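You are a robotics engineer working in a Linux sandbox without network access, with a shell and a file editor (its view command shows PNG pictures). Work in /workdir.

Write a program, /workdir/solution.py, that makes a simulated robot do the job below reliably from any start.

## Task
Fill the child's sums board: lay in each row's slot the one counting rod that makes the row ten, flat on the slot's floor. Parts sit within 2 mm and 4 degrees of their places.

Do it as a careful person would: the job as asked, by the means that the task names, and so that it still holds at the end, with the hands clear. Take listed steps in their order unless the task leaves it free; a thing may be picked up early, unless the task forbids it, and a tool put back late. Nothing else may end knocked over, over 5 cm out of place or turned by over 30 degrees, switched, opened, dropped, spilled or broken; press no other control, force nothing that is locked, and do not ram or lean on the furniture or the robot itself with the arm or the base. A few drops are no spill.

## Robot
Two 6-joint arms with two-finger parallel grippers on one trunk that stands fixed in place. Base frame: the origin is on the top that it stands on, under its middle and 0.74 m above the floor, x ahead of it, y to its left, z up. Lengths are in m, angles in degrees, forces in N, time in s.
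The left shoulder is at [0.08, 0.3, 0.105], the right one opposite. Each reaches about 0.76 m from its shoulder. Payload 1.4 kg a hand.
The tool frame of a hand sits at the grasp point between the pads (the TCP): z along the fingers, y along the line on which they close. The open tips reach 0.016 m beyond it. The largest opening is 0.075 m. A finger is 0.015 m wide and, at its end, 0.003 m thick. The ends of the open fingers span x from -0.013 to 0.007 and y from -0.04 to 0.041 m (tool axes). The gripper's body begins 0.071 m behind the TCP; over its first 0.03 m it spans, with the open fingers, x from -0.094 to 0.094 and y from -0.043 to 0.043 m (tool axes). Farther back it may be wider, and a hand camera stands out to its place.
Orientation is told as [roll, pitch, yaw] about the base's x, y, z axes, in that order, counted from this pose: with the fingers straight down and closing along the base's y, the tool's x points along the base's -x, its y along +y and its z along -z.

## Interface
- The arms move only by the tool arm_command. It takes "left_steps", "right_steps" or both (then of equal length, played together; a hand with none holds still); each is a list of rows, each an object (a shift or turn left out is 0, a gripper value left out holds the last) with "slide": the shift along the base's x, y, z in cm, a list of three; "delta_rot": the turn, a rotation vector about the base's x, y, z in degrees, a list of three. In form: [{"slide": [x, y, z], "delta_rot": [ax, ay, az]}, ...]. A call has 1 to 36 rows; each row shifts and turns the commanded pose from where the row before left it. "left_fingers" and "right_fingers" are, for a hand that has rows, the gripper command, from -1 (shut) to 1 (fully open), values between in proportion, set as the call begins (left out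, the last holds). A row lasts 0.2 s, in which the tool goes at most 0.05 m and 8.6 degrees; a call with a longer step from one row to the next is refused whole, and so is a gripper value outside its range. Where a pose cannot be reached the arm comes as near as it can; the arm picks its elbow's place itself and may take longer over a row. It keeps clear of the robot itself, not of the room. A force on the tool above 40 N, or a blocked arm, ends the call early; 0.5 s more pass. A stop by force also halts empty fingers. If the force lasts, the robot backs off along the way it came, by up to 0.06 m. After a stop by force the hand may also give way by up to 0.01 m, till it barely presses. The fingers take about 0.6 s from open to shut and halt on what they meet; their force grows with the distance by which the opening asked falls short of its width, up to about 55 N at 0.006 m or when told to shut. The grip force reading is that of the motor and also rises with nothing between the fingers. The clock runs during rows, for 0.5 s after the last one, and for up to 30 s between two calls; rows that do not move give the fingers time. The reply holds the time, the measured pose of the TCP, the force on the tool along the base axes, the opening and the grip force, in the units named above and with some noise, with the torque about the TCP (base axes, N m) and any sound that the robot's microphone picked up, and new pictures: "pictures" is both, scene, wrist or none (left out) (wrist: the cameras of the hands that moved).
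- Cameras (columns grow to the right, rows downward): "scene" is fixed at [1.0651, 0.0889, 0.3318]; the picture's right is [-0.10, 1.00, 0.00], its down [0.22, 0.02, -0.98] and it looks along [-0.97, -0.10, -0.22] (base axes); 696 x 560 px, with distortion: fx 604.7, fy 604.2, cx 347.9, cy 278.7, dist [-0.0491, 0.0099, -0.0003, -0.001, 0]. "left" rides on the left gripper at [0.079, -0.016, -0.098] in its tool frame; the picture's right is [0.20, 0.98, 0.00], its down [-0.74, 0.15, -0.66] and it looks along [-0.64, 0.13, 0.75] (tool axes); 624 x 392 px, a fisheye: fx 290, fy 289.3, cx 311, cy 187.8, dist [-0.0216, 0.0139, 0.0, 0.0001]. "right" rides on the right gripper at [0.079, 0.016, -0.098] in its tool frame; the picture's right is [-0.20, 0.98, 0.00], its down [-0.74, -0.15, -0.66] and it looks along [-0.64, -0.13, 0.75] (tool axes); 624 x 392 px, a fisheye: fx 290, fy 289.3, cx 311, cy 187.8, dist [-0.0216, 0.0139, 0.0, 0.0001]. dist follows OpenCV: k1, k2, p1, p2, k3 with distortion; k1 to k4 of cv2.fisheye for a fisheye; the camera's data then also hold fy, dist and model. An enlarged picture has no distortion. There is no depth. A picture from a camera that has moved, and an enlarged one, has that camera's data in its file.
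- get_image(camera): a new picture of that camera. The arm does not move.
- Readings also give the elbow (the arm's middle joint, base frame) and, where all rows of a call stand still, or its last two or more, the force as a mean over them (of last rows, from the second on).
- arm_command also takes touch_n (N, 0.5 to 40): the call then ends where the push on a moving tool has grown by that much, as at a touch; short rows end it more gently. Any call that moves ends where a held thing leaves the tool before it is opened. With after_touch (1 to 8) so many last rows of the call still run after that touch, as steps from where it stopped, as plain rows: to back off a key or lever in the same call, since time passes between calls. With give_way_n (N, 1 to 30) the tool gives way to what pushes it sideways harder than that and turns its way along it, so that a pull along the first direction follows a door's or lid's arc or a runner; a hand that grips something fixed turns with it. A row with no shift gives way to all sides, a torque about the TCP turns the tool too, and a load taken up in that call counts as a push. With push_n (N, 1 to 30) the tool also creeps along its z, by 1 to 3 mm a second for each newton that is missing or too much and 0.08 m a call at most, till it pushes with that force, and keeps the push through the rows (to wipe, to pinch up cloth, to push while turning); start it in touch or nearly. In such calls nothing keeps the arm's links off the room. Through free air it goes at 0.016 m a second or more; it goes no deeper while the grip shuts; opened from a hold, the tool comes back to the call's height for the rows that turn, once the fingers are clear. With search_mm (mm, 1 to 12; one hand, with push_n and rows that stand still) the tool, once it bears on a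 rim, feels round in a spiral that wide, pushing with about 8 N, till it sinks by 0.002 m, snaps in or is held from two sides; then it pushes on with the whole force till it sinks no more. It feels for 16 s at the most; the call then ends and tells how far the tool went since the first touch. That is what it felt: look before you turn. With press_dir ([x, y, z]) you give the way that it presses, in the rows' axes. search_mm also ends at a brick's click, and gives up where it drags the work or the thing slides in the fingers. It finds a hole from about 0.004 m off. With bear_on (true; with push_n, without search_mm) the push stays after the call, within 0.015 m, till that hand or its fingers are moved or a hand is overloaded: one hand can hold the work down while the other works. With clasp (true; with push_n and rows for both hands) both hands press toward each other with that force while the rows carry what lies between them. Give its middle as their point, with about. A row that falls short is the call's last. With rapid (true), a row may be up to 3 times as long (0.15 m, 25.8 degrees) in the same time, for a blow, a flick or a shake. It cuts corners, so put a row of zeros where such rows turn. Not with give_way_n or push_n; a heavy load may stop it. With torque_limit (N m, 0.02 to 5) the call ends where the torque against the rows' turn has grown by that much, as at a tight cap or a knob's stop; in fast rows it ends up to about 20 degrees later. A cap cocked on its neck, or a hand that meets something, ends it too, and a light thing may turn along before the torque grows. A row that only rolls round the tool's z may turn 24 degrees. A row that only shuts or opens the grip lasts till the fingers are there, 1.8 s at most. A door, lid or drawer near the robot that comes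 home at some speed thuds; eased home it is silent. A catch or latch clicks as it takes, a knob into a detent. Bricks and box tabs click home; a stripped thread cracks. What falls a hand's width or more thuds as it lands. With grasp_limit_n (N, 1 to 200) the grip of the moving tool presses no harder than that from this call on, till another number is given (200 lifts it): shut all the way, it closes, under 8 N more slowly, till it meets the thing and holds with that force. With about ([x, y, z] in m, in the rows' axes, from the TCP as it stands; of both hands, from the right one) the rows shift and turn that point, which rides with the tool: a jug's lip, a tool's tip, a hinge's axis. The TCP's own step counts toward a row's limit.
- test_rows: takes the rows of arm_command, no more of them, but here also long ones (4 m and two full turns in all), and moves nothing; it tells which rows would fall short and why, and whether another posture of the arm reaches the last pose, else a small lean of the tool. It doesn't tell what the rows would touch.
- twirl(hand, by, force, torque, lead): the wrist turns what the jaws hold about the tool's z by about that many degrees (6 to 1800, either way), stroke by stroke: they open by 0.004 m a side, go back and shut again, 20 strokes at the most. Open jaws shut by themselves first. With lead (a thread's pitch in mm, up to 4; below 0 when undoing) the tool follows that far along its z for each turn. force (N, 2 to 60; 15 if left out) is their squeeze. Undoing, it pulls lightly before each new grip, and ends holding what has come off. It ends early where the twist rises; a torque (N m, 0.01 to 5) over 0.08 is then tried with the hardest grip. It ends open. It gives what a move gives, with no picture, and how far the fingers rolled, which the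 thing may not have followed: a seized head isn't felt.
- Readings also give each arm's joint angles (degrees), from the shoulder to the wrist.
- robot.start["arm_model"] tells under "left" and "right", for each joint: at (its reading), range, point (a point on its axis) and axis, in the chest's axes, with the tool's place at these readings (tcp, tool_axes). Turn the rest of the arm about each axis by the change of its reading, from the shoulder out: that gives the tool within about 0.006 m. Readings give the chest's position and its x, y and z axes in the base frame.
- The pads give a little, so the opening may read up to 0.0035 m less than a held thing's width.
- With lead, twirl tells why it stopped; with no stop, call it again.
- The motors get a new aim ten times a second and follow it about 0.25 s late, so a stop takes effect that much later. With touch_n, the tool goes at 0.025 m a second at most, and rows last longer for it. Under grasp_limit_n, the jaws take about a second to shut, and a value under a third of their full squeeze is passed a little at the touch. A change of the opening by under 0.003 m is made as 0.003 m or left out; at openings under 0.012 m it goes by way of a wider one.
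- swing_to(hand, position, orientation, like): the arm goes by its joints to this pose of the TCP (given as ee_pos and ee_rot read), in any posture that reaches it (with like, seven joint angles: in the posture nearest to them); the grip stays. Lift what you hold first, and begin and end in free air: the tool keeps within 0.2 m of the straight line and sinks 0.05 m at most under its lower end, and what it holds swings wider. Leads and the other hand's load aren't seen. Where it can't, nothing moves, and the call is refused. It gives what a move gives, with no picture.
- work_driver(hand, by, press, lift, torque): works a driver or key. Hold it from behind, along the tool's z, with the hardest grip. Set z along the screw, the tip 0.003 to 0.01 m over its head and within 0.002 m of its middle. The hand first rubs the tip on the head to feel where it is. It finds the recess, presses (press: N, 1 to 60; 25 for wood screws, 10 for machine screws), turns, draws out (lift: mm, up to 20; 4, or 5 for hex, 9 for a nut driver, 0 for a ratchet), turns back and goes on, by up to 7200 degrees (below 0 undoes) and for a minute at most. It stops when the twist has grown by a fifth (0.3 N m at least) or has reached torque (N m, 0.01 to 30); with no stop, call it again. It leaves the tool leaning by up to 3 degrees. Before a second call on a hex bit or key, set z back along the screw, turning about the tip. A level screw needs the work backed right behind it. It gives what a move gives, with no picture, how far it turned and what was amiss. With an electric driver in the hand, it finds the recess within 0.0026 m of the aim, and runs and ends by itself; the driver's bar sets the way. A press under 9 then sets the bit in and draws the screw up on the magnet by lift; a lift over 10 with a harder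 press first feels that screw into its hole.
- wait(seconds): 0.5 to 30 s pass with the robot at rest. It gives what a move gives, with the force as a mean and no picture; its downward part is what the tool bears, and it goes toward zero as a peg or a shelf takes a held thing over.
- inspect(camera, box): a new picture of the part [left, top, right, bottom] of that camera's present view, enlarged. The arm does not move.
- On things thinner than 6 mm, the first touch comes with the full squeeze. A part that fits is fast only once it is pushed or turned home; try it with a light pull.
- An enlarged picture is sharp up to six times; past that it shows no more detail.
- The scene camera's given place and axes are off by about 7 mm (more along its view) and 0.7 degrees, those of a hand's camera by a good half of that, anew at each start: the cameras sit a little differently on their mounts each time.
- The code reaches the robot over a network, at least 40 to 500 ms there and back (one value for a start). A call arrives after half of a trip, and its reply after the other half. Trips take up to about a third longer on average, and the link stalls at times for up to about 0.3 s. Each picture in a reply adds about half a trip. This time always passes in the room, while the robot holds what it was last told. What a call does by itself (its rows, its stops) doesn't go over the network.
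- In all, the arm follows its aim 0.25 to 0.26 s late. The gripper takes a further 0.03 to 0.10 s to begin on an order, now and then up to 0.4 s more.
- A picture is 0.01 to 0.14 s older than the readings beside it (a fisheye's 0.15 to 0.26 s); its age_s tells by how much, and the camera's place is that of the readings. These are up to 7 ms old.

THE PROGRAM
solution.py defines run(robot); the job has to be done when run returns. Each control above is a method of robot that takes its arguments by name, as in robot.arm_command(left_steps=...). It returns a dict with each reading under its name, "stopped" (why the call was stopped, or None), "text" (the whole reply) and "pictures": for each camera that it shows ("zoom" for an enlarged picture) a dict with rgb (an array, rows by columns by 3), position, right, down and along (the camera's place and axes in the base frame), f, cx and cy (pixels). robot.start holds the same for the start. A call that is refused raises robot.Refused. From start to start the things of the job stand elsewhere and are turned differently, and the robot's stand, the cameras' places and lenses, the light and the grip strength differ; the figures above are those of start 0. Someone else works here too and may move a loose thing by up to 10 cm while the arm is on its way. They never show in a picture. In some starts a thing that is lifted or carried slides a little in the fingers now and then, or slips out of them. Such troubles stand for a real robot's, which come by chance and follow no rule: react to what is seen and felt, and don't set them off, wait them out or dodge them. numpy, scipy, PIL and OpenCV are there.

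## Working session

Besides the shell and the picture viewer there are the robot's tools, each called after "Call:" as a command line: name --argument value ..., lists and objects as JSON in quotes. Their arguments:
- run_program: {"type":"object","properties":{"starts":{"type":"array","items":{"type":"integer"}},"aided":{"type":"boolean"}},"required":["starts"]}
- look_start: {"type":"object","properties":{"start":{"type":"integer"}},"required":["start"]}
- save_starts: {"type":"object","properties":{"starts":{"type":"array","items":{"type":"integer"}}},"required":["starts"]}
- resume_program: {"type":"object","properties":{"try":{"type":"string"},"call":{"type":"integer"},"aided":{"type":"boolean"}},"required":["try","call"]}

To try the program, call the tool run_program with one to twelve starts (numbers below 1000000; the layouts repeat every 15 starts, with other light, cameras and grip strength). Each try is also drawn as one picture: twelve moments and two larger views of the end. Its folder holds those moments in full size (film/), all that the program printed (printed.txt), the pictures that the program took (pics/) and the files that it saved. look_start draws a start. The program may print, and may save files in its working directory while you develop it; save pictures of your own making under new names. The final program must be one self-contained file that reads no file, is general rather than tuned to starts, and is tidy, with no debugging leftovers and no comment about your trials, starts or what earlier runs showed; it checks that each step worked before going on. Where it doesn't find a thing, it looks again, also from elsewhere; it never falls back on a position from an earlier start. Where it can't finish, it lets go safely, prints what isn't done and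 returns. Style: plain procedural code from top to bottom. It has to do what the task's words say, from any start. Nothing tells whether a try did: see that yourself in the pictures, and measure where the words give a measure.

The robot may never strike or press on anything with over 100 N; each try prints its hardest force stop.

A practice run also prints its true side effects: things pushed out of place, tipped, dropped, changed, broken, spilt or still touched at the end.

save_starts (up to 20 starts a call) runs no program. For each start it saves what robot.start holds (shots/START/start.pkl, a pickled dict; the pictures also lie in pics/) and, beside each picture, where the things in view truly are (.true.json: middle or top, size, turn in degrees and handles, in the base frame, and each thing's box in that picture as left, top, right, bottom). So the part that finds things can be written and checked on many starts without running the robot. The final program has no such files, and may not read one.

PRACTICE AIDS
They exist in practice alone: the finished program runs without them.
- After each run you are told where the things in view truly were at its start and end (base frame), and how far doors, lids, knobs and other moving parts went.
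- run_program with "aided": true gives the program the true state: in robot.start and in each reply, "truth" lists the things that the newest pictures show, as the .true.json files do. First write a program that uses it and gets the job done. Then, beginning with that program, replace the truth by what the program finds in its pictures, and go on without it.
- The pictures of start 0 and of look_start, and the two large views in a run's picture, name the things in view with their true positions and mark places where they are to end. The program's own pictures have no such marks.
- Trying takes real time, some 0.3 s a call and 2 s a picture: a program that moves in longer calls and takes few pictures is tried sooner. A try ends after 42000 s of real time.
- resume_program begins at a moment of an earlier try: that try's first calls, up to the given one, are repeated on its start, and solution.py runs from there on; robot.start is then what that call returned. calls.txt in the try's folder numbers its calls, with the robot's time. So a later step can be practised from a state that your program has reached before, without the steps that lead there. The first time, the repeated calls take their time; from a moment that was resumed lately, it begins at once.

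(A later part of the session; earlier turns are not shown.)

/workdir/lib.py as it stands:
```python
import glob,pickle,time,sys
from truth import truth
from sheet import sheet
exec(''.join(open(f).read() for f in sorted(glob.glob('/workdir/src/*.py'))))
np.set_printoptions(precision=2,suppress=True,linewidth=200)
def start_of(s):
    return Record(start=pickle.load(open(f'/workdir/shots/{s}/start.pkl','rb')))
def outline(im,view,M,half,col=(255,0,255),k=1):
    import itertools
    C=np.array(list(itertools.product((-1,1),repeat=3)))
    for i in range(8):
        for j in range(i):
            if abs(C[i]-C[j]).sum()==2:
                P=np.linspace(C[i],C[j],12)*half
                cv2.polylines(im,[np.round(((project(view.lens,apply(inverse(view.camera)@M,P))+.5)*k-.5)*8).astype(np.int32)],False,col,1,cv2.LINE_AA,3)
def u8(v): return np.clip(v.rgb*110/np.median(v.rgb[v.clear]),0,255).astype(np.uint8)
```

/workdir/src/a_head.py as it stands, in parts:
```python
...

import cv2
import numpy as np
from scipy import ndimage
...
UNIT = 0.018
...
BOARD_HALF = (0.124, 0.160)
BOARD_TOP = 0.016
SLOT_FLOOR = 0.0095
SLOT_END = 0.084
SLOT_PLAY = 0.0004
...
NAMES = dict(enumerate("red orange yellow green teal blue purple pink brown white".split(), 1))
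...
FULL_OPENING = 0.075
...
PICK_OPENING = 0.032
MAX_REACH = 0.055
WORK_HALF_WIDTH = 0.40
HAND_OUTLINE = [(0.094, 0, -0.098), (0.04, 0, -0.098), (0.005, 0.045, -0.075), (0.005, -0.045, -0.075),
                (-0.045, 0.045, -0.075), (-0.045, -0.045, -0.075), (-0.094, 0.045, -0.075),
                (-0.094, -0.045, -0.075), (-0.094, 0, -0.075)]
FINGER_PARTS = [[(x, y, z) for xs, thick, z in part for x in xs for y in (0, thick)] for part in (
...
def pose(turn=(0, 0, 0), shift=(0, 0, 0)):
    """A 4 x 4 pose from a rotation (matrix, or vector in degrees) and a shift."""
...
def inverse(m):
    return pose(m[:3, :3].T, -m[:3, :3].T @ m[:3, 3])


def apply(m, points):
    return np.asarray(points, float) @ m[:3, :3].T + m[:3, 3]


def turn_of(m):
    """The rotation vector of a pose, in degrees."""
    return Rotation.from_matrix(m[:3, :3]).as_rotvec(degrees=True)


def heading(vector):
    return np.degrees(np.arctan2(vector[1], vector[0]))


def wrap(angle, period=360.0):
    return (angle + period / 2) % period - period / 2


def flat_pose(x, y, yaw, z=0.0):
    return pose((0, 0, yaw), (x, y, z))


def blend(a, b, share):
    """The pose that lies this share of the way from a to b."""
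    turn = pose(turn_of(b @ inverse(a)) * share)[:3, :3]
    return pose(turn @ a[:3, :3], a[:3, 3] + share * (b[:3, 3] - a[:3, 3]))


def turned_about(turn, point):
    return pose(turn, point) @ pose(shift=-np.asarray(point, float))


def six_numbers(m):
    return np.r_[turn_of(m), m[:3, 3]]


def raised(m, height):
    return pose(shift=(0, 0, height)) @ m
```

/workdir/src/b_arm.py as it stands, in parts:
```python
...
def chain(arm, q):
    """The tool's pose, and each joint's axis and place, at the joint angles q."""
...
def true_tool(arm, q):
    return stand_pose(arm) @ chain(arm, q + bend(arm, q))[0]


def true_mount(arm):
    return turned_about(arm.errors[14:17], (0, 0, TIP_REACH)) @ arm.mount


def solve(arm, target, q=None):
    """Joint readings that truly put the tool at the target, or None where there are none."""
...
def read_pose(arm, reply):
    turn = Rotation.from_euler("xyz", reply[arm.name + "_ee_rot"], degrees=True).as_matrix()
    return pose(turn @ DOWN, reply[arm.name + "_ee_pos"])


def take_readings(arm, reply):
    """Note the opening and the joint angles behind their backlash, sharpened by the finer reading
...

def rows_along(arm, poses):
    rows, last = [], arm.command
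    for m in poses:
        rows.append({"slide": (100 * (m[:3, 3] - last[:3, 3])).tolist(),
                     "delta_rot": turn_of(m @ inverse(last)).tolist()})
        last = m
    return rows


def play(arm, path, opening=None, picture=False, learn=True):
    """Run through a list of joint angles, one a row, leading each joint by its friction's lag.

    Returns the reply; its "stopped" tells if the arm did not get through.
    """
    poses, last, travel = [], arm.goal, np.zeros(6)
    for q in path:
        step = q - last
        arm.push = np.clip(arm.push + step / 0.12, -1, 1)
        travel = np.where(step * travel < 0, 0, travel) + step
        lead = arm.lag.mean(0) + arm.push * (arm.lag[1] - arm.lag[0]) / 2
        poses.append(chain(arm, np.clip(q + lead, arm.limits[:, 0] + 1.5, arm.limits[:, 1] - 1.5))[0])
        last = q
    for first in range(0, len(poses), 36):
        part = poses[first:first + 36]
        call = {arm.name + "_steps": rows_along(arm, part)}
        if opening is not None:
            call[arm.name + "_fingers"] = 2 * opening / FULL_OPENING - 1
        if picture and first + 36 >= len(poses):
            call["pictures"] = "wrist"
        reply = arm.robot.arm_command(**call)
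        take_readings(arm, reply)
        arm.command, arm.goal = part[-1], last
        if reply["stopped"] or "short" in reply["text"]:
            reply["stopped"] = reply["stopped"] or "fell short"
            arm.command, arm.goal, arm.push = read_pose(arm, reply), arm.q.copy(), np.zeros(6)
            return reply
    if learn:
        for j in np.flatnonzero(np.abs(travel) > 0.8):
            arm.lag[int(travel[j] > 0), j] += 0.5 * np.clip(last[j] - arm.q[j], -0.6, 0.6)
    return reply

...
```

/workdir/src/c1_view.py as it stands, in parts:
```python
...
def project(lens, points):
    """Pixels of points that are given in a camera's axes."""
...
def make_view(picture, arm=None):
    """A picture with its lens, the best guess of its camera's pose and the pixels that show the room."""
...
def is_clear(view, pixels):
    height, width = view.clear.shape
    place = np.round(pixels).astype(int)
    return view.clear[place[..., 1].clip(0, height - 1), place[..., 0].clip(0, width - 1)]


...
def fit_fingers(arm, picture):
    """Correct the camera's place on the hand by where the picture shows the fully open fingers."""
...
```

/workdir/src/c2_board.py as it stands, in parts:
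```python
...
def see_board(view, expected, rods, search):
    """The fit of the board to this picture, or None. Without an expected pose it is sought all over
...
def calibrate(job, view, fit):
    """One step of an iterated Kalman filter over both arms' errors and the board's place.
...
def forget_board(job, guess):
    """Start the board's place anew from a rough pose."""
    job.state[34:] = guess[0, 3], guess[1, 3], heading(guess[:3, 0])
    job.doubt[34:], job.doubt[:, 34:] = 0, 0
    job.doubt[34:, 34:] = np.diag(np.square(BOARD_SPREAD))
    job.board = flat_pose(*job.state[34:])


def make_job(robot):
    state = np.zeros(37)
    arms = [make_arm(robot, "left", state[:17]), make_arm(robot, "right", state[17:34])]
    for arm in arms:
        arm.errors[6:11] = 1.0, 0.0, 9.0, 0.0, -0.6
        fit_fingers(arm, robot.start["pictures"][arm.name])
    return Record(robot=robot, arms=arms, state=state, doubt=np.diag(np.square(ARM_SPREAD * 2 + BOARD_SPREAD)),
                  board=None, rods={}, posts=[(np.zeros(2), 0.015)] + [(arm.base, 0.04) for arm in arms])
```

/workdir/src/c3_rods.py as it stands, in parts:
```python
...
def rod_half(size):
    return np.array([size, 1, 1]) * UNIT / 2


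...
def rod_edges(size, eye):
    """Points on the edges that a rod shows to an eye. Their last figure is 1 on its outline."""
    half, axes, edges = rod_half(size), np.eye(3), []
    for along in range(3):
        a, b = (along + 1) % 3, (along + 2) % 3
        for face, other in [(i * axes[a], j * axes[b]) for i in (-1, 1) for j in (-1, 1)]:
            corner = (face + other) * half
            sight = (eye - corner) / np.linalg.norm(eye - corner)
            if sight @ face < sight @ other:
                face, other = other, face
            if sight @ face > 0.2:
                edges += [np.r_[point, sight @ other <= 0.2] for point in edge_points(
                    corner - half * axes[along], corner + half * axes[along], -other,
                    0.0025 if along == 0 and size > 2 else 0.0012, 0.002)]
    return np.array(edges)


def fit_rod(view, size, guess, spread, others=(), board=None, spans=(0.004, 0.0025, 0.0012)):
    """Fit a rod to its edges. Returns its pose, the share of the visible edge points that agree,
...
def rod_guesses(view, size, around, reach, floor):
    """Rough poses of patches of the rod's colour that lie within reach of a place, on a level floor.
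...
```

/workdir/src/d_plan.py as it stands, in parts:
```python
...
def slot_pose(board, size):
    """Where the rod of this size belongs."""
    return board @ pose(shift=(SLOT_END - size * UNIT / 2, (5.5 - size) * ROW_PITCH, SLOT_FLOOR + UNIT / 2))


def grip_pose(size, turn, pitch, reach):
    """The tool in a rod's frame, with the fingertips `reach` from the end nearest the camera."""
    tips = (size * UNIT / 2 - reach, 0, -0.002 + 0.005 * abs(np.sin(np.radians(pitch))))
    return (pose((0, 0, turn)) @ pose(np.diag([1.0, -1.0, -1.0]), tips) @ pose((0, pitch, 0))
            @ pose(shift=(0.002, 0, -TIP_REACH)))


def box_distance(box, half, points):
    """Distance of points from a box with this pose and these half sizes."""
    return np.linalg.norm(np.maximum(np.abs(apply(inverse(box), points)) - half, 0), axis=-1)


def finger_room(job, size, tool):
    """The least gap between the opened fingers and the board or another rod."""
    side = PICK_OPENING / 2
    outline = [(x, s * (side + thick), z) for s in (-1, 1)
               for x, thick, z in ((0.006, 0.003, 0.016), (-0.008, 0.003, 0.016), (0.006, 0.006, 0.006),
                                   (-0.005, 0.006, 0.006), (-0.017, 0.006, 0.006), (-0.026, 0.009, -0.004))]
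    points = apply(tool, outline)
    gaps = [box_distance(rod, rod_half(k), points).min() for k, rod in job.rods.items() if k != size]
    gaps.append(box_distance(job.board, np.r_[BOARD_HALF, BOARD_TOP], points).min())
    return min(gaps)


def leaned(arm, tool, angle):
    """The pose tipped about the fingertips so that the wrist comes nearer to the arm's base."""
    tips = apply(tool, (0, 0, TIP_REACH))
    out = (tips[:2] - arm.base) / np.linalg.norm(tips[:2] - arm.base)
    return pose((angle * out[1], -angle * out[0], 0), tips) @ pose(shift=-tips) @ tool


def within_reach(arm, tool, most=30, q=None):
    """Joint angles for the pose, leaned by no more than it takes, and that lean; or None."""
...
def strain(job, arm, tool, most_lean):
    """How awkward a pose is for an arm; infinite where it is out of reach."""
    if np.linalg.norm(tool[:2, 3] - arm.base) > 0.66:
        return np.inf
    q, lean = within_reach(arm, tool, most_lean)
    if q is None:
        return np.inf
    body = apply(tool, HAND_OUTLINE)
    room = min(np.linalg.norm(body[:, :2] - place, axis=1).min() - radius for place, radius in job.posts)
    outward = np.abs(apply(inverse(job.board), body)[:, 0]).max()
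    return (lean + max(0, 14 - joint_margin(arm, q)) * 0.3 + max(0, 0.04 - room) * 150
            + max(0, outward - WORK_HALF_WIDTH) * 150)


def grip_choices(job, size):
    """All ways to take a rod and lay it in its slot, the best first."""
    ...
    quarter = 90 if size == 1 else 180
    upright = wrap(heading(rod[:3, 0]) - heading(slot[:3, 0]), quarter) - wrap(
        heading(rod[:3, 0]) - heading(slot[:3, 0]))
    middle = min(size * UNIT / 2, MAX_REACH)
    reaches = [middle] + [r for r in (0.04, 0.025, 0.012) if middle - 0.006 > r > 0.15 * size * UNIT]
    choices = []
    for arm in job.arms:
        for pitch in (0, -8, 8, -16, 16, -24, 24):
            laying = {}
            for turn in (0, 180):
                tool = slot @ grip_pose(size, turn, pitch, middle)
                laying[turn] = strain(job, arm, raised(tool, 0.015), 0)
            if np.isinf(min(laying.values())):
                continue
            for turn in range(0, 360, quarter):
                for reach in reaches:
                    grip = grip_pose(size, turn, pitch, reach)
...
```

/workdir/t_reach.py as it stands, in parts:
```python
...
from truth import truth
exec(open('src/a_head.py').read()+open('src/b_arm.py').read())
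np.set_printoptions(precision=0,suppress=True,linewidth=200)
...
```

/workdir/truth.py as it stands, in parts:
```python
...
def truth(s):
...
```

```bash
cd /workdir && python - <<'E'
p='src/a_head.py';s=open(p).read()
s=s.replace("WORK_HALF_WIDTH = 0.40\n","WORK_HALF_WIDTH = 0.40\nHOVER = 0.045\nPARK = np.array([0.0, -10, 95, 85, 90, 0])\n")
s=s.replace("import cv2\n","import cv2\n",1)
open(p,'w').write(s)

p='src/b_arm.py';s=open(p).read()
a=s.index("def rows_along")
s=s[:a]+'''def rows_along(arm, poses):
    rows, last = [], arm.command
    for m in poses:
        rows.append({"slide": (100 * (m[:3, 3] - last[:3, 3])).tolist(),
                     "delta_rot": turn_of(m @ inverse(last)).tolist()})
        last = m
    return rows


def play(arm, path, opening=None, picture=False):
    """Run through a list of joint angles, one a row, leading each joint by its friction's lag.

    Returns the reply; its "stopped" tells if the arm did not get through.
    """
    poses, last = [], arm.goal
    for q in path + path[-1:] * picture:
        arm.push = np.clip(arm.push + (q - last) / 0.12, -1, 1)
        lead = arm.lag.mean(0) + arm.push * (arm.lag[1] - arm.lag[0]) / 2
        poses.append(chain(arm, np.clip(q + lead, arm.limits[:, 0] + 1.5, arm.limits[:, 1] - 1.5))[0])
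        last = q
    for first in range(0, len(poses), 36):
        part = poses[first:first + 36]
        call = {arm.name + "_steps": rows_along(arm, part)}
        if opening is not None:
            call[arm.name + "_fingers"] = 2 * opening / FULL_OPENING - 1
        if picture and first + 36 >= len(poses):
            call["pictures"] = "wrist"
        reply = arm.robot.arm_command(**call)
        take_readings(arm, reply)
        arm.command, arm.goal = part[-1], last
        if reply["stopped"] or "short" in reply["text"]:
            reply["stopped"] = reply["stopped"] or "fell short"
            arm.command, arm.goal, arm.push = read_pose(arm, reply), arm.q.copy(), np.zeros(6)
            break
    return reply


def eased(count):
    """Shares of the way for a move of so many rows that starts and ends gently."""
    return 0.5 - 0.5 * np.cos(np.pi * np.arange(1, count + 1) / count)


def rows_needed(a, b, speed):
    """How many rows an eased move between two poses takes, at so many metres a row."""
    return 1.6 * max(np.linalg.norm(b[:3, 3] - a[:3, 3]) / speed,
                     np.linalg.norm(turn_of(b @ inverse(a))) / min(6.0, 400 * speed))


def swing_path(arm, start, end):
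    """Joint angles from start to end, evenly in each joint."""
    stations = [chain(arm, start + s * (end - start))[0] for s in np.linspace(0, 1, 9)]
    count = 8 * max(rows_needed(a, b, 0.035) for a, b in zip(stations, stations[1:]))
    return [start + s * (end - start) for s in eased(max(3, int(np.ceil(count))))]


def line_path(arm, start, target, speed):
    """Joint angles that take the tool straight from the joint angles start to a true pose."""
    origin, path = true_tool(arm, start), [start]
    for share in eased(max(3, int(np.ceil(rows_needed(origin, target, speed))))):
        q = solve(arm, blend(origin, target, share), path[-1])
        if q is None:
            break
        path.append(q)
    return path[1:] or path


def swing(arm, q, opening=None, picture=False):
    """Go through free air to these joint angles."""
    arm.goal = arm.q.copy()
    return play(arm, swing_path(arm, arm.q, q), opening, picture)


def glide(arm, target, speed=0.008, opening=None, picture=False):
    """Go straight through free air to a true pose, and learn the joints' lag from what is left."""
    start = arm.goal = arm.q.copy()
    reply = play(arm, line_path(arm, start, target, speed), opening, picture)
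    for j in np.flatnonzero(np.abs(arm.goal - start) > 0.7):
        side = int(arm.goal[j] > start[j])
        arm.lag[side, j] += 0.4 * np.clip(arm.goal[j] - arm.q[j], -0.4, 0.4)
    return reply


def bear(arm, targets, speed=0.003, picture=False):
    """Aim at poses in turn although something may be in the way: the soft joints give."""
    path = [arm.goal]
    for target in targets:
        path += line_path(arm, path[-1], target, speed)
    return play(arm, path[1:], picture=picture)


def set_fingers(arm, opening):
    return play(arm, [arm.goal] * 3, opening)


'''
open(p,'w').write(s)

p='src/c3_rods.py';s=open(p).read()
s=s.replace("    half, axes, edges = rod_half(size), np.eye(3), []","    half, axes, edges = rod_half(size) - 0.0001, np.eye(3), []")
s+='''def turned_like(rod, like, size):
    """Of the poses in which a rod looks the same, the one that is turned most like another."""
    turns = [m for m in Rotation.create_group("O").as_matrix() if size == 1 or abs(m[0, 0]) > 0.5]
    return rod @ pose(max(turns, key=lambda m: np.trace(like[:3, :3].T @ rod[:3, :3] @ m)))


def known_rods(job, but=None):
    """The poses of the rods that lie loose or in their slots."""
    rods = {**job.rods, **{size: slot_pose(job.board, size) for size in job.done}}
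    return {size: rod for size, rod in rods.items() if size != but}


def see_loose_rod(job, view, size):
    """The best fit of a rod that lies on the table within this picture, or None."""
    expected = job.rods.get(size)
    others = [(rod, rod_half(k)) for k, rod in known_rods(job, size).items()]
    guesses = rod_guesses(view, size, view.camera[:2, 3], 0.33, 0) + [expected] * (expected is not None)
    fits = []
    for guess in guesses:
        x, y, _ = apply(inverse(job.board), guess[:3, 3])
        if abs(x) < 0.48 and -0.26 < y < 0.36 and (abs(x) > BOARD_HALF[0] or abs(y) > BOARD_HALF[1]):
            fits.append(fit_rod(view, size, guess, [0.5, 0.5, 15, 0.02, 0.02, 0.002], others))
    return max(filter(None, fits), key=lambda fit: fit.score, default=None)


'''
open(p,'w').write(s)

p='src/c2_board.py';s=open(p).read()
s=s.replace("board=None, rods={}, posts","board=None, rods={}, done=set(),\n                  posts")
s+='''def board_in(job, view, rods, needed):
    """The board's pose as this picture shows it, or None. If it is needed and is not where it was,
    it is sought near by."""
    for search in (False, True)[:1 + needed]:
        fit = see_board(view, job.board, rods, search)
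        if fit and calibrate(job, view, fit):
            return fit.pose
    if needed and fit and fit.score > 250:
        forget_board(job, fit.pose)
        if calibrate(job, view, fit):
            return fit.pose
    return None


'''
open(p,'w').write(s)

p='src/d_plan.py';s=open(p).read()
s=s.replace("-0.002 + 0.005 * abs","-0.0015 + 0.006 * abs")
s=s.replace('''               for x, thick, z in ((0.006, 0.003, 0.016), (-0.008, 0.003, 0.016), (0.006, 0.006, 0.006),
                                   (-0.005, 0.006, 0.006), (-0.017, 0.006, 0.006), (-0.026, 0.009, -0.004))]''','''               for x, thick, z in ((0.006, 0.003, 0.016), (-0.008, 0.003, 0.016), (0.006, 0.0045, 0.006),
                                   (-0.005, 0.0045, 0.006), (-0.015, 0.0045, 0.006), (-0.023, 0.006, -0.004))]''')
s=s.replace("for k, rod in job.rods.items() if k != size]","for k, rod in known_rods(job, size).items()]")
s=s.replace('''    return pose((angle * out[1], -angle * out[0], 0), tips) @ pose(shift=-tips) @ tool''','''    return turned_about((angle * out[1], -angle * out[0], 0), tips) @ tool''')
s=s.replace('''    return (lean + max(0, 14''','''    cramped = max(0, 0.18 - np.linalg.norm(tool[:2, 3] - arm.base))
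    return (lean + 200 * cramped + max(0, 14''')
s=s.replace('''def box_distance''','''def tipped_pose(board, size, choice, shift, roll, pitch):
    """The rod over its slot, with x toward the hand's camera, tipped by shares of the full angles so
    that one corner at that end is lowest. `shift` places that corner from the slot's own top corner:
    toward the end wall, toward the side wall, and up."""
    corner = rod_half(size) * (1, choice.side, -1)
    place = np.add(shift, (SLOT_PLAY, SLOT_PLAY, BOARD_TOP - SLOT_FLOOR)) * (1, choice.side, 1)
    turn = (-choice.side * roll * 12, pitch * (1 + 9 / size), 0)
    return slot_pose(board, size) @ pose((0, 0, choice.lay_turn)) @ pose(shift=place) @ turned_about(turn, corner)


def box_distance''')
a=s.index("            laying = {}")
s=s[:a]+'''            ways, grip = [], grip_pose(size, 0, pitch, middle)
            for lay_turn in (0, 180):
                level = strain(job, arm, raised(slot @ pose((0, 0, lay_turn)) @ grip, 0.005), 0)
                for side in (-1, 1) if np.isfinite(level) else ():
                    way = Record(arm=arm, pitch=pitch, lay_turn=lay_turn, side=side)
                    way.cost = (level + strain(job, arm, tipped_pose(job.board, size, way, (0, 0, 0.02), 1, 1) @ grip, 0)) / 2
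                    ways += [way] * bool(np.isfinite(way.cost))
            for turn in range(0, 360, quarter) if ways else ():
                for reach in reaches:
                    tool = rod @ grip_pose(size, turn, pitch, reach)
                    cost = strain(job, arm, tool, 9) + max(0, 0.006 - finger_room(job, size, tool)) * 2000
                    cost += abs(pitch) * 0.12 + (middle - reach) * 80
                    for way in ways:
                        turned = abs(wrap(turn - upright - way.lay_turn)) > 45
                        choices.append(Record(**{**vars(way), "cost": cost + way.cost + 3 * turned},
                                              turn=turn, reach=reach))
    return sorted((c for c in choices if np.isfinite(c.cost)), key=lambda c: c.cost)


def can_do(arm, stations):
    """Ask the robot whether the arm gets through these joint angles in turn."""
    path, last = [], arm.q
    for q in stations:
        count = int(np.clip(np.abs(q - last).max() / 12, 1, 8))
        path += [last + (q - last) * (n + 1) / count for n in range(count)]
        last = q
    try:
        reply = arm.robot.test_rows(**{arm.name + "_steps": rows_along(arm, [chain(arm, q)[0] for q in path])})
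    except arm.robot.Refused:
        return False
    return "short" not in reply["text"]


def choose_grip(job, size):
    """The best grip whose moves the robot says it can make, with the other arm out of the way."""
    refused = []
    for choice in grip_choices(job, size):
        arm, grip = choice.arm, grip_pose(size, 0, choice.pitch, choice.reach)
        taking = job.rods[size] @ pose((0, 0, choice.turn)) @ grip
        over, down = within_reach(arm, raised(taking, HOVER))[0], within_reach(arm, raised(taking, -0.003))[0]
        laying = [within_reach(arm, tipped_pose(job.board, size, choice, shift, tilt, tilt) @ grip)[0]
                  for shift, tilt in (((0, 0, 0.03), 1), ((0.005, 0.005, -0.008), 1), ((0, 0, -0.014), 0))]
        stations = [over, down, over] + laying
        if any(q is None for q in stations):
            continue
        park(job, but=arm)
        if can_do(arm, stations):
            return choice
        refused.append(choice)
        if len(refused) > 40:
            break
    return None


'''
open(p,'w').write(s)
E
cat > src/e_find.py <<'E'
# ---------------------------------------------------------------- looking round

def park(job, but=None):
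    for arm in job.arms:
        if arm is not but and np.abs(arm.q - PARK).max() > 3:
            swing(arm, PARK)


def view_from(arm, reply):
    """The hand camera's view after a move, which is fetched anew where the move brought none."""
    if arm.name not in reply["pictures"]:
        reply = arm.robot.get_image(camera=arm.name)
    if len(arm.finger_fits) < 5 and arm.opening > FULL_OPENING - 0.001:
        fit_fingers(arm, reply["pictures"][arm.name])
    return make_view(reply["pictures"][arm.name], arm)


def look_from(job, arm, q):
    park(job, but=arm)
    return view_from(arm, swing(arm, q, FULL_OPENING, picture=True))


def find_board(job):
    """Look over the table with both hands and calibrate them on the board. Returns the views."""
    views, sightings = [], []
    for turns, stretch in (((0, 30, 60), 0), ((45, 15, -15), 25)):
        for arm in job.arms:
            for turn in turns:
                views.append(look_from(job, arm, PARK + (turn, stretch, -stretch, 0, 0, 0)))
                sightings.append((views[-1], see_board(views[-1], None, {}, True)))
        sightings = sorted((s for s in sightings if s[1]), key=lambda s: -s[1].score)
        if sightings and sightings[0][1].score > 500:
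            forget_board(job, sightings[0][1].pose)
            for view, fit in sightings:
                calibrate(job, view, fit)
            break
    for view in views:
        view.camera = true_tool(view.arm, view.q) @ true_mount(view.arm)
    return views


def sees(view, places):
    """Which places a view shows near enough to tell a rod."""
    local = apply(inverse(view.camera), places)
    pixels = project(view.lens, local)
    inside = [is_clear(view, pixels + step) for step in ((-15, -15), (15, -15), (0, 15))]
    return np.all(inside, axis=0) & (np.linalg.norm(local, axis=1) < 0.38)


def lookouts(job):
    """Postures for searching the table that keep the hand within the job's own area."""
    found = []
    for arm in job.arms:
        def outward(q):
            return np.abs(apply(inverse(job.board) @ true_tool(arm, q), HAND_OUTLINE)[:, :2]).max()

        limit = max(WORK_HALF_WIDTH, outward(PARK) + 0.005)
        for turn in range(-75, 76, 15):
            for stretch, roll in ((0, 0), (25, 0), (0, -80), (0, 80)):
                q = PARK + (turn, stretch, -stretch, 0, 0, roll)
                if max(outward(q), outward(q * (1, 1, 1, 1, 1, 0.5))) < limit:
                    found.append((arm, q))
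    return found


def find_rods(job, sizes, views=(), near=None):
    """Search the table until these rods are found, first where nothing has been looked at yet."""
    cells = apply(job.board, [(x, y, UNIT / 2) for x in np.arange(-0.42, 0.43, 0.03) for y in np.arange(-0.18, 0.25, 0.03)])
    interest = np.exp(-(np.linalg.norm(cells - (job.board if near is None else near)[:3, 3], axis=1)
                        / (0.4 if near is None else 0.14)) ** 2)
    options, scores, views = lookouts(job), {}, list(views)
    for _ in range(14):
        for view in views:
            interest[sees(view, cells)] *= 0.1
            for size in sizes:
                fit = see_loose_rod(job, view, size)
                if fit and fit.score > scores.get(size, 0):
                    job.rods[size], scores[size] = fit.pose, fit.score
        if len(scores) == len(sizes) or not options:
            return

        def gain(option):
            arm, q = option
            view = Record(**{**vars(arm.open_view), "camera": true_tool(arm, q) @ arm.mount})
            return interest[sees(view, cells)].sum() / (1 + np.abs(q - arm.q).max() / 400)

        arm, q = options.pop(int(np.argmax([gain(option) for option in options])))
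        park(job, but=arm)
        views = [look_from(job, arm, q)] if can_do(arm, [q]) else []
        for view in views:
            board_in(job, view, known_rods(job), False)


E
cat > src/f_job.py <<'E'
# ---------------------------------------------------------------- taking a rod

def holds_rod(arm):
    return UNIT - 0.0045 < arm.opening < UNIT + 0.003


def squared(held):
    """A rod's pose in the tool's frame once the pads have centred and squared it."""
    pitch = np.degrees(np.arctan2(held[2, 0], held[0, 0]))
    return pose((0, -pitch, 0), (held[0, 3], 0, held[2, 3])) @ pose(np.diag([1.0, -1.0, -1.0]))


def see_held_rod(view, size, held):
    """The rod's pose in the tool's frame as this picture shows it, or None."""
    tool = view.camera @ inverse(true_mount(view.arm))
    fit = fit_rod(view, size, tool @ held, [0.7, 1.5, 0.7, 0.004, 0.001, 0.0015])
    if fit is None or fit.share < 0.8:
        slid = [tool @ turned_about((0, pitch, 0), (0, 0, 0.01)) @ held @ pose(shift=(x, 0, z))
                for pitch in (0, -6, 6) for x in (0, -0.005, 0.005) for z in (0, -0.004)]
        fits = [fit] + [fit_rod(view, size, guess, [0.7, 4, 0.7, 0.004, 0.001, 0.003]) for guess in slid]
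        fit = max(filter(None, fits), key=lambda fit: fit.score, default=None)
    return None if fit is None else inverse(tool) @ fit.pose


def rise(arm, height=HOVER, opening=None, picture=False):
    q, _ = within_reach(arm, raised(true_tool(arm, arm.q), height), q=arm.q)
    target = raised(true_tool(arm, arm.q), height) if q is None else true_tool(arm, q)
    return glide(arm, target, 0.012, opening, picture)


def take_rod(job, size):
    """Pick a rod up. Returns the grip that was chosen, with the rod's pose in the hand; or None."""
    choice = choose_grip(job, size)
    if choice is None:
        return None
    arm, planned = choice.arm, job.rods[size]
    grip = grip_pose(size, choice.turn, choice.pitch, choice.reach)
    view = view_from(arm, swing(arm, within_reach(arm, raised(planned @ grip, HOVER))[0], PICK_OPENING, picture=True))
    board_in(job, view, known_rods(job), False)
    fit = see_loose_rod(job, view, size)
    if fit is None:
        del job.rods[size]
        return None
    rod = job.rods[size] = turned_like(fit.pose, planned, size)
    moved = six_numbers(inverse(planned) @ rod)
    if np.abs(moved[:3]).max() > 10 or np.abs(moved[3:]).max() > 0.012:
        return None

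    for _ in range(3):
        q, _ = within_reach(arm, rod @ grip, 12, arm.q)
        if q is None:
            break
        target = true_tool(arm, q)
        if true_tool(arm, arm.q)[2, 3] > target[2, 3] + 0.03:
            glide(arm, raised(target, 0.018))
        view = view_from(arm, glide(arm, target, 0.005, picture=True))
        fit = see_loose_rod(job, view, size)
        if fit is None:
            break
        rod = job.rods[size] = turned_like(fit.pose, planned, size)
        held = inverse(true_tool(arm, arm.q)) @ rod @ pose((0, 0, choice.turn))
        miss = apply(inverse(rod), true_tool(arm, arm.q)[:3, 3]) - apply(
            inverse(rod), leaned(arm, rod @ grip, within_reach(arm, rod @ grip, 12, arm.q)[1])[:3, 3])
        if np.abs(miss).max() > 0.008:
            break
        if np.all(np.abs(miss) < (0.004, 0.004, 0.0018)):
            set_fingers(arm, 0)
            if not holds_rod(arm):
                set_fingers(arm, PICK_OPENING)
                break
            view = view_from(arm, rise(arm, picture=True))
            choice.held = see_held_rod(view, size, squared(held))
            choice.held = squared(held) if choice.held is None else choice.held
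            choice.source = job.rods.pop(size)
            return choice
    rise(arm)
    return None


# ---------------------------------------------------------------- laying it in its slot

def lay_rod(job, size, choice):
    arm = choice.arm

    def tool_at(board, shift, roll=1, pitch=1):
        return tipped_pose(board, size, choice, shift, roll, pitch) @ inverse(choice.held)

    aim = np.array([-0.003, -0.003, 0.005])
    reply = swing(arm, within_reach(arm, tool_at(job.board, (-0.003, -0.003, 0.03)))[0], picture=True)
    for attempt in range(5):
        if not holds_rod(arm):
            return False
        view = view_from(arm, reply)
        held = see_held_rod(view, size, choice.held)
        choice.held = choice.held if held is None else held
        board = board_in(job, view, {**known_rods(job), size: true_tool(arm, arm.q) @ choice.held}, True)
        board = job.board if board is None else board
        miss = six_numbers(inverse(tool_at(board, aim) @ choice.held) @ true_tool(arm, arm.q) @ choice.held)
        if np.all(np.abs(miss) < (3, 2, 0.8, 0.0015, 0.0015, 0.004)) or attempt == 4:
            break
        reply = glide(arm, tool_at(board, aim), 0.005, picture=True)
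    arm.goal = arm.q.copy()
    for step in STEPS:
        bear(arm, [tool_at(board, np.array(step[:3]) / 1000, *step[3:])], picture=True)
    arm.goal = arm.q.copy()
    set_fingers(arm, 0.025)
    view = view_from(arm, rise(arm, picture=True))
    job.done.add(size)
    return True


STEPS = [(-3, -3, -4, 1, 1), (5, 5, -5, 1, 1), (5, 5, -5, 1, 0), (3, 3, -7, 0, 0), (0, 0, -12, 0, 0)]


def run(robot):
    job = make_job(robot)
    views = find_board(job)
    find_rods(job, list(NAMES), views)
    for size in sorted(NAMES, reverse=True):
        for attempt in range(3):
            if size not in job.rods:
                find_rods(job, [size])
            choice = take_rod(job, size) if size in job.rods else None
            if choice and lay_rod(job, size, choice):
                break
    park(job)
E
python - <<'E'
p='/workdir/src/c2_board.py';s=open(p).read()
s=s.replace('''        fit_fingers(arm, robot.start["pictures"][arm.name])
''','''        fit_fingers(arm, robot.start["pictures"][arm.name])
        arm.open_view = make_view(robot.start["pictures"][arm.name], arm)
''')
open(p,'w').write(s)
E
cat > x_debug.py <<'E'


# ---- development logging
import pickle as _pk, traceback as _tb, sys as _sys
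_LOG, _TXT = [], []
def _note(*a):
    _TXT.append(' '.join(str(np.round(x, 1).tolist()) if isinstance(x, (np.ndarray, float)) else str(x) for x in a))
def _mm(m): return six_numbers(m) * [1, 1, 1, 1e3, 1e3, 1e3]
def _pack(r):
    r = dict(r); r['pictures'] = {k: dict(p, rgb=cv2.imencode('.png', p['rgb'])[1]) for k, p in r.get('pictures', {}).items()}
    return r
class _Spy:
    def __init__(s, robot): s._r = robot; s.start = robot.start; s.Refused = robot.Refused; _LOG.append(('start', {}, _pack(robot.start)))
    def __getattr__(s, n):
        def f(**k):
            try: r = getattr(s._r, n)(**k)
            except s.Refused as e:
                _note('REFUSED', n, str(e)[:200]); _LOG.append((n, k, None)); raise
            _LOG.append((n, k, _pack(r)))
            if r.get('stopped') or 'short' in r['text']: _note('  !!', len(_LOG) - 1, n, r.get('stopped'), [l for l in r['text'].split('\n') if 'short' in l][:1])
            return r
        return f
def _watch(name, show):
    f = globals()[name]
    def g(*a, **k):
        r = f(*a, **k)
        try: show(r, _sys._getframe(1).f_locals, *a, **k)
        except Exception as e: _note('watch', name, repr(e))
        return r
    globals()[name] = g
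_J = []
_watch('make_job', lambda r, L, *a: _J.append(r))
_watch('find_rods', lambda r, L, job, sizes, *a, **k: _note('find', len(_LOG) - 1, sizes, 'missing', [s for s in sizes if s not in job.rods], 'fingers', [len(a.finger_fits) for a in job.arms]))
_watch('choose_grip', lambda c, L, job, size: _note('ROD', size, len(_LOG) - 1, c and (c.arm.name, round(float(c.cost), 1), 'turn', c.turn, c.lay_turn, 'pitch', c.pitch, 'reach', c.reach, 'side', c.side)))
_watch('take_rod', lambda c, L, job, size: _note(' took', size, len(_LOG) - 1, c and (round(c.arm.opening * 1e3, 1), _mm(grip_pose(size, 0, c.pitch, c.reach) @ c.held).round(1).tolist())))
_watch('see_held_rod', lambda r, L, view, size, held: _note('  held', len(_LOG) - 1, None if r is None else _mm(inverse(held) @ r)))
_watch('board_in', lambda r, L, job, view, rods, needed: needed and r is None and _note('  NO BOARD', len(_LOG) - 1))
def _corner(L):
    c, size, arm = L['choice'], L['size'], L['choice'].arm
    m = inverse(tipped_pose(L['board'], size, c, (0, 0, 0), 0, 0)) @ true_tool(arm, arm.q) @ c.held
    k = rod_half(size) * (1, c.side, -1); f = k * (-1, 1, 1); t = turn_of(m)
    rep = _LOG[-1][2]
    return 'near', (apply(m, k) - k) * (1e3, c.side * 1e3, 1e3), 'far', ((apply(m, f) - f) * (1e3, c.side * 1e3, 1e3))[1:], 'roll,pitch', np.array([-c.side * t[0], t[1]]), 'F', np.array(rep[arm.name + '_force'])
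_watch('glide', lambda r, L, arm, *a, **k: (_LOG[-1][1].update(_res=arm.q - arm.goal, _push=arm.push.copy(), _lag=arm.lag.copy()), 'board' in L and _note('  glide', len(_LOG) - 1, *_corner(L))))
_watch('bear', lambda r, L, *a, **k: _note('  bear', len(_LOG) - 1, *_corner(L)))
_run = run
def run(robot):
    try: _run(_Spy(robot))
    except Exception: _note(_tb.format_exc()); print('CRASH', _tb.format_exc()[-600:])
    if not hasattr(robot, 'offline'):
        _pk.dump(_LOG, open('log.pkl', 'wb')); open('notes.txt', 'w').write('\n'.join(_TXT) + '\n')
E
cat > build.sh <<'E'
#!/bin/bash
cd /workdir; cat src/*.py > solution.py
[ "$1" = final ] || cat x_debug.py >> solution.py
python -c "import ast;ast.parse(open('solution.py').read())"
E
chmod +x build.sh; ./build.sh
cat > t_plan.py <<'E'
from lib import *
for s in range(15):
    job=make_job(start_of(s));T=truth(s);job.board=flat_pose(*T[0]);job.rods={k:flat_pose(*T[k],UNIT/2) for k in NAMES};t=time.time();line=''
    for k in range(10,0,-1):
        c=grip_choices(job,k)[0];line+=f' {k}{c.arm.name[0]}{c.cost:.0f}/{c.pitch}'+('F' if abs(wrap(heading(job.rods[k][:3,0])+c.turn-T[0][2]-c.lay_turn))>60 else '');del job.rods[k];job.done.add(k)
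    print(s,round(time.time()-t),line,len(lookouts(job)))
E
python t_plan.py
```

```text
0 6  10r0/0 9l5/0 8l0/0 7l2/-16 6l0/0 5l3/-24 4r0/0 3r2/-8 2l0/0 1r0/0 47
1 2  10l0/0 9l0/0 8l1/-8 7l1/0 6l0/0 5l0/0 4l0/0 3l0/0 2l1/0 1l0/0 64
2 2  10l0/0 9l0/0 8l2/8 7l3/24 6l0/0 5l0/0 4l2/0 3l0/0 2l0/0 1l0/0 62
3 3  10l0/0 9l0/0 8l3/24 7l1/0 6l0/0 5l7/0 4l0/0 3l0/0 2l0/0 1l3/0F 62
4 2  10l0/0 9l0/0 8l2/-8 7l0/0 6l0/0 5l3/0 4l0/0 3l0/0 2l0/0 1l0/0 64
5 4  10l3/-24 9l1/8 8l0/0 7l1/-8 6l0/0 5l0/0 4r1/-8 3l10/0 2l2/8 1r2/-8 48
6 7  10r1/0 9l4/0 8l0/0 7r4/0 6l0/0 5l2/-16 4r0/0 3r2/-16 2l0/0 1r0/0 47
7 7  10r0/0 9l4/8 8l0/0 7l2/-16 6l0/0 5l1/-8 4r0/0 3r3/-16 2l0/0 1l2/-16 46
8 3  10l0/0 9l0/0 8l3/16 7l2/0 6l0/0 5l4/-8F 4l3/0F 3l0/0 2l1/0 1l0/0 61
9 3  10l0/0 9l0/0 8l0/0 7l0/0 6l0/0 5l5/0 4l1/-8 3l6/8 2l5/0 1l12/0 63
10 7  10r3/0F 9r3/-16 8l0/0 7l7/-24 6l0/0 5r2/0 4r0/0 3r2/-16 2l0/0 1r0/0 46
11 7  10r1/0 9l1/0 8l0/0 7r2/0 6l0/0 5l5/-24 4r0/0 3r3/-16 2l0/0 1r0/0 46
12 7  10r6/0F 9l0/0 8l0/0 7l5/-24 6l0/0 5l0/0 4r0/0 3r2/-8 2l0/0 1r0/0 47
13 1  10l0/0 9l0/0 8l1/-8 7l0/0 6l0/0 5l3/0 4l0/0 3l5/8 2l5/0 1l11/16 63
14 6  10r2/16 9l1/-8 8l0/0 7l18/-24 6l0/0 5l0/0 4r0/0 3l1/0 2l0/0 1r0/0 47
```

Call:
run_program --starts '[0]' --aided true

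```text
start 0: the program ran to its end; ended at 485 s after 187 calls; force stops 0; side effects: none; picture: runs/007_start0/film.png
truly, at the start (base frame, m): sums board middle [0.262, 0.022, 0.008], turned 88.0 degrees; red counting rod middle [0.322, -0.133, 0.009], turned 102.0 degrees; orange counting rod middle [0.35, 0.211, 0.009], turned 86.0 degrees; yellow counting rod middle [0.048, 0.139, 0.009], turned 58.0 degrees; green counting rod middle [0.387, -0.234, 0.009], turned 115.0 degrees; teal counting rod middle [0.132, -0.178, 0.009], turned 102.0 degrees; blue counting rod middle [0.272, 0.218, 0.009], turned 85.0 degrees; purple counting rod middle [0.196, -0.192, 0.009], turned 84.0 degrees; pink counting rod middle [0.428, 0.248, 0.009], turned 97.0 degrees; brown counting rod middle [0.215, 0.304, 0.009], turned 98.0 degrees; white counting rod middle [0.311, -0.251, 0.009], turned 97.0 degrees
truly, at the end (base frame, m): sums board middle [0.262, 0.022, 0.008], turned 88.0 degrees; red counting rod middle [0.127, 0.096, 0.025], turned 87.0 degrees; orange counting rod middle [0.16, 0.091, 0.018], turned 88.0 degrees; yellow counting rod middle [0.189, 0.075, 0.022], turned 88.0 degrees; green counting rod middle [0.219, 0.071, 0.018], turned 88.0 degrees; teal counting rod middle [0.249, 0.062, 0.018], turned 88.0 degrees; blue counting rod middle [0.278, 0.051, 0.018], turned 88.0 degrees; purple counting rod middle [0.308, 0.041, 0.018], turned 88.0 degrees; pink counting rod middle [0.338, 0.031, 0.018], turned 88.0 degrees; brown counting rod middle [0.367, 0.021, 0.018], turned 88.0 degrees; white counting rod middle [0.397, 0.013, 0.022], turned 88.0 degrees
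```

```bash
cd /workdir; head -c 9000 runs/007_start0/notes.txt
```

```text
head: cannot open 'runs/007_start0/notes.txt' for reading: No such file or directory
```

View /workdir/runs/007_start0/film.png

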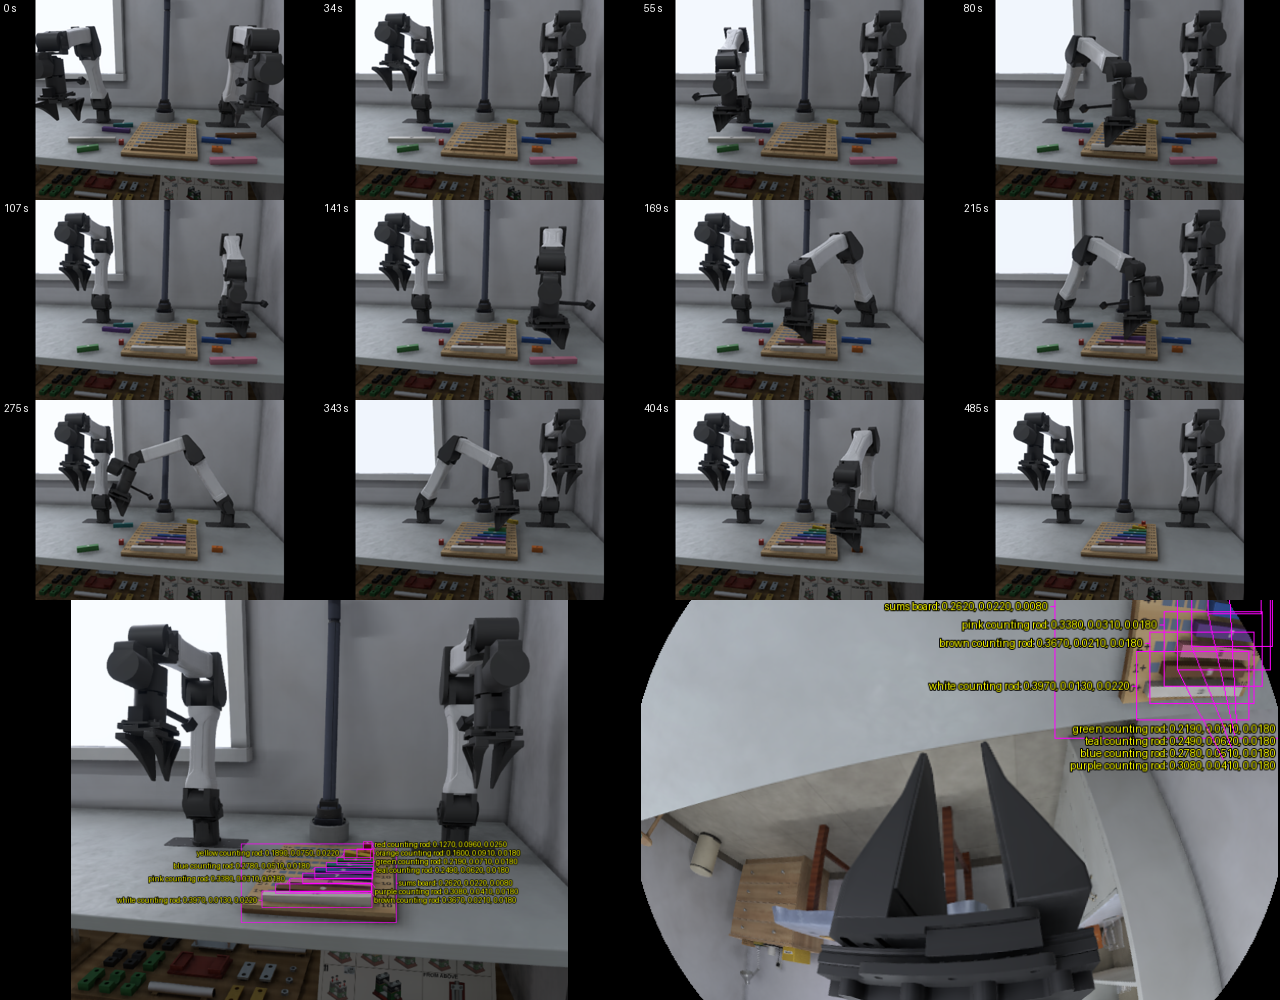

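```bash
cd /workdir && ls runs/007_start0 | head; sed -i "s/if not hasattr(robot, 'offline'):/if '_OFFLINE' not in globals():/" x_debug.py && sed -i 's/SLOT_FLOOR = 0.0095/SLOT_FLOOR = 0.009/' src/a_head.py && ./build.sh
```

```text
calls.txt
film
film.png
pics
printed.txt
solution.py
```

Call:
run_program --starts '[0,1]' --aided true

```text
start 0: the program ran to its end; ended at 481 s after 184 calls; force stops 0; side effects: none; picture: runs/008_start0/film.png
truly, at the start (base frame, m): sums board middle [0.262, 0.022, 0.008], turned 88.0 degrees; red counting rod middle [0.322, -0.133, 0.009], turned 102.0 degrees; orange counting rod middle [0.35, 0.211, 0.009], turned 86.0 degrees; yellow counting rod middle [0.048, 0.139, 0.009], turned 58.0 degrees; green counting rod middle [0.387, -0.234, 0.009], turned 115.0 degrees; teal counting rod middle [0.132, -0.178, 0.009], turned 102.0 degrees; blue counting rod middle [0.272, 0.218, 0.009], turned 85.0 degrees; purple counting rod middle [0.196, -0.192, 0.009], turned 84.0 degrees; pink counting rod middle [0.428, 0.248, 0.009], turned 97.0 degrees; brown counting rod middle [0.215, 0.304, 0.009], turned 98.0 degrees; white counting rod middle [0.311, -0.251, 0.009], turned 97.0 degrees
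truly, at the end (base frame, m): sums board middle [0.262, 0.022, 0.008], turned 88.0 degrees; red counting rod middle [0.129, 0.101, 0.018], turned 88.0 degrees; orange counting rod middle [0.159, 0.092, 0.018], turned 88.0 degrees; yellow counting rod middle [0.19, 0.08, 0.024], turned 91.0 degrees; green counting rod middle [0.215, 0.068, 0.025], turned 88.0 degrees; teal counting rod middle [0.249, 0.061, 0.018], turned 88.0 degrees; blue counting rod middle [0.278, 0.051, 0.018], turned 88.0 degrees; purple counting rod middle [0.308, 0.041, 0.018], turned 88.0 degrees; pink counting rod middle [0.337, 0.031, 0.018], turned 88.0 degrees; brown counting rod middle [0.367, 0.021, 0.018], turned 88.0 degrees; white counting rod middle [0.397, 0.014, 0.022], turned 88.0 degrees

start 1: the program ran to its end; ended at 488 s after 186 calls; force stops 0; side effects: none; picture: runs/008_start1/film.png
truly, at the start (base frame, m): sums board middle [0.31, 0.26, 0.008], turned 58.0 degrees; red counting rod middle [0.147, 0.122, 0.009], turned 40.0 degrees; orange counting rod middle [0.485, 0.428, 0.009], turned 35.0 degrees; yellow counting rod middle [0.332, 0.494, 0.009], turned 33.0 degrees; green counting rod middle [0.252, -0.031, 0.009], turned 52.0 degrees; teal counting rod middle [0.058, 0.104, 0.009], turned 16.0 degrees; blue counting rod middle [0.456, 0.467, 0.009], turned 45.0 degrees; purple counting rod middle [0.146, 0.031, 0.009], turned 62.0 degrees; pink counting rod middle [0.547, 0.368, 0.009], turned 60.0 degrees; brown counting rod middle [0.411, 0.5, 0.009], turned 62.0 degrees; white counting rod middle [0.192, -0.019, 0.009], turned 44.0 degrees; clamp leaflet middle [0.246, 0.522, -0.247], turned 54.0 degrees
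truly, at the end (base frame, m): sums board middle [0.31, 0.26, 0.008], turned 58.0 degrees; red counting rod middle [0.232, 0.395, 0.025], turned 57.0 degrees; orange counting rod middle [0.252, 0.372, 0.025], turned 57.0 degrees; yellow counting rod middle [0.277, 0.345, 0.024], turned 58.0 degrees; green counting rod middle [0.252, -0.031, 0.009], turned 52.0 degrees; teal counting rod middle [0.318, 0.301, 0.018], turned 57.0 degrees; blue counting rod middle [0.339, 0.278, 0.018], turned 57.0 degrees; purple counting rod middle [0.359, 0.254, 0.018], turned 58.0 degrees; pink counting rod middle [0.38, 0.228, 0.024], turned 58.0 degrees; brown counting rod middle [0.398, 0.204, 0.022], turned 57.0 degrees; white counting rod middle [0.421, 0.183, 0.018], turned 57.0 degrees
```

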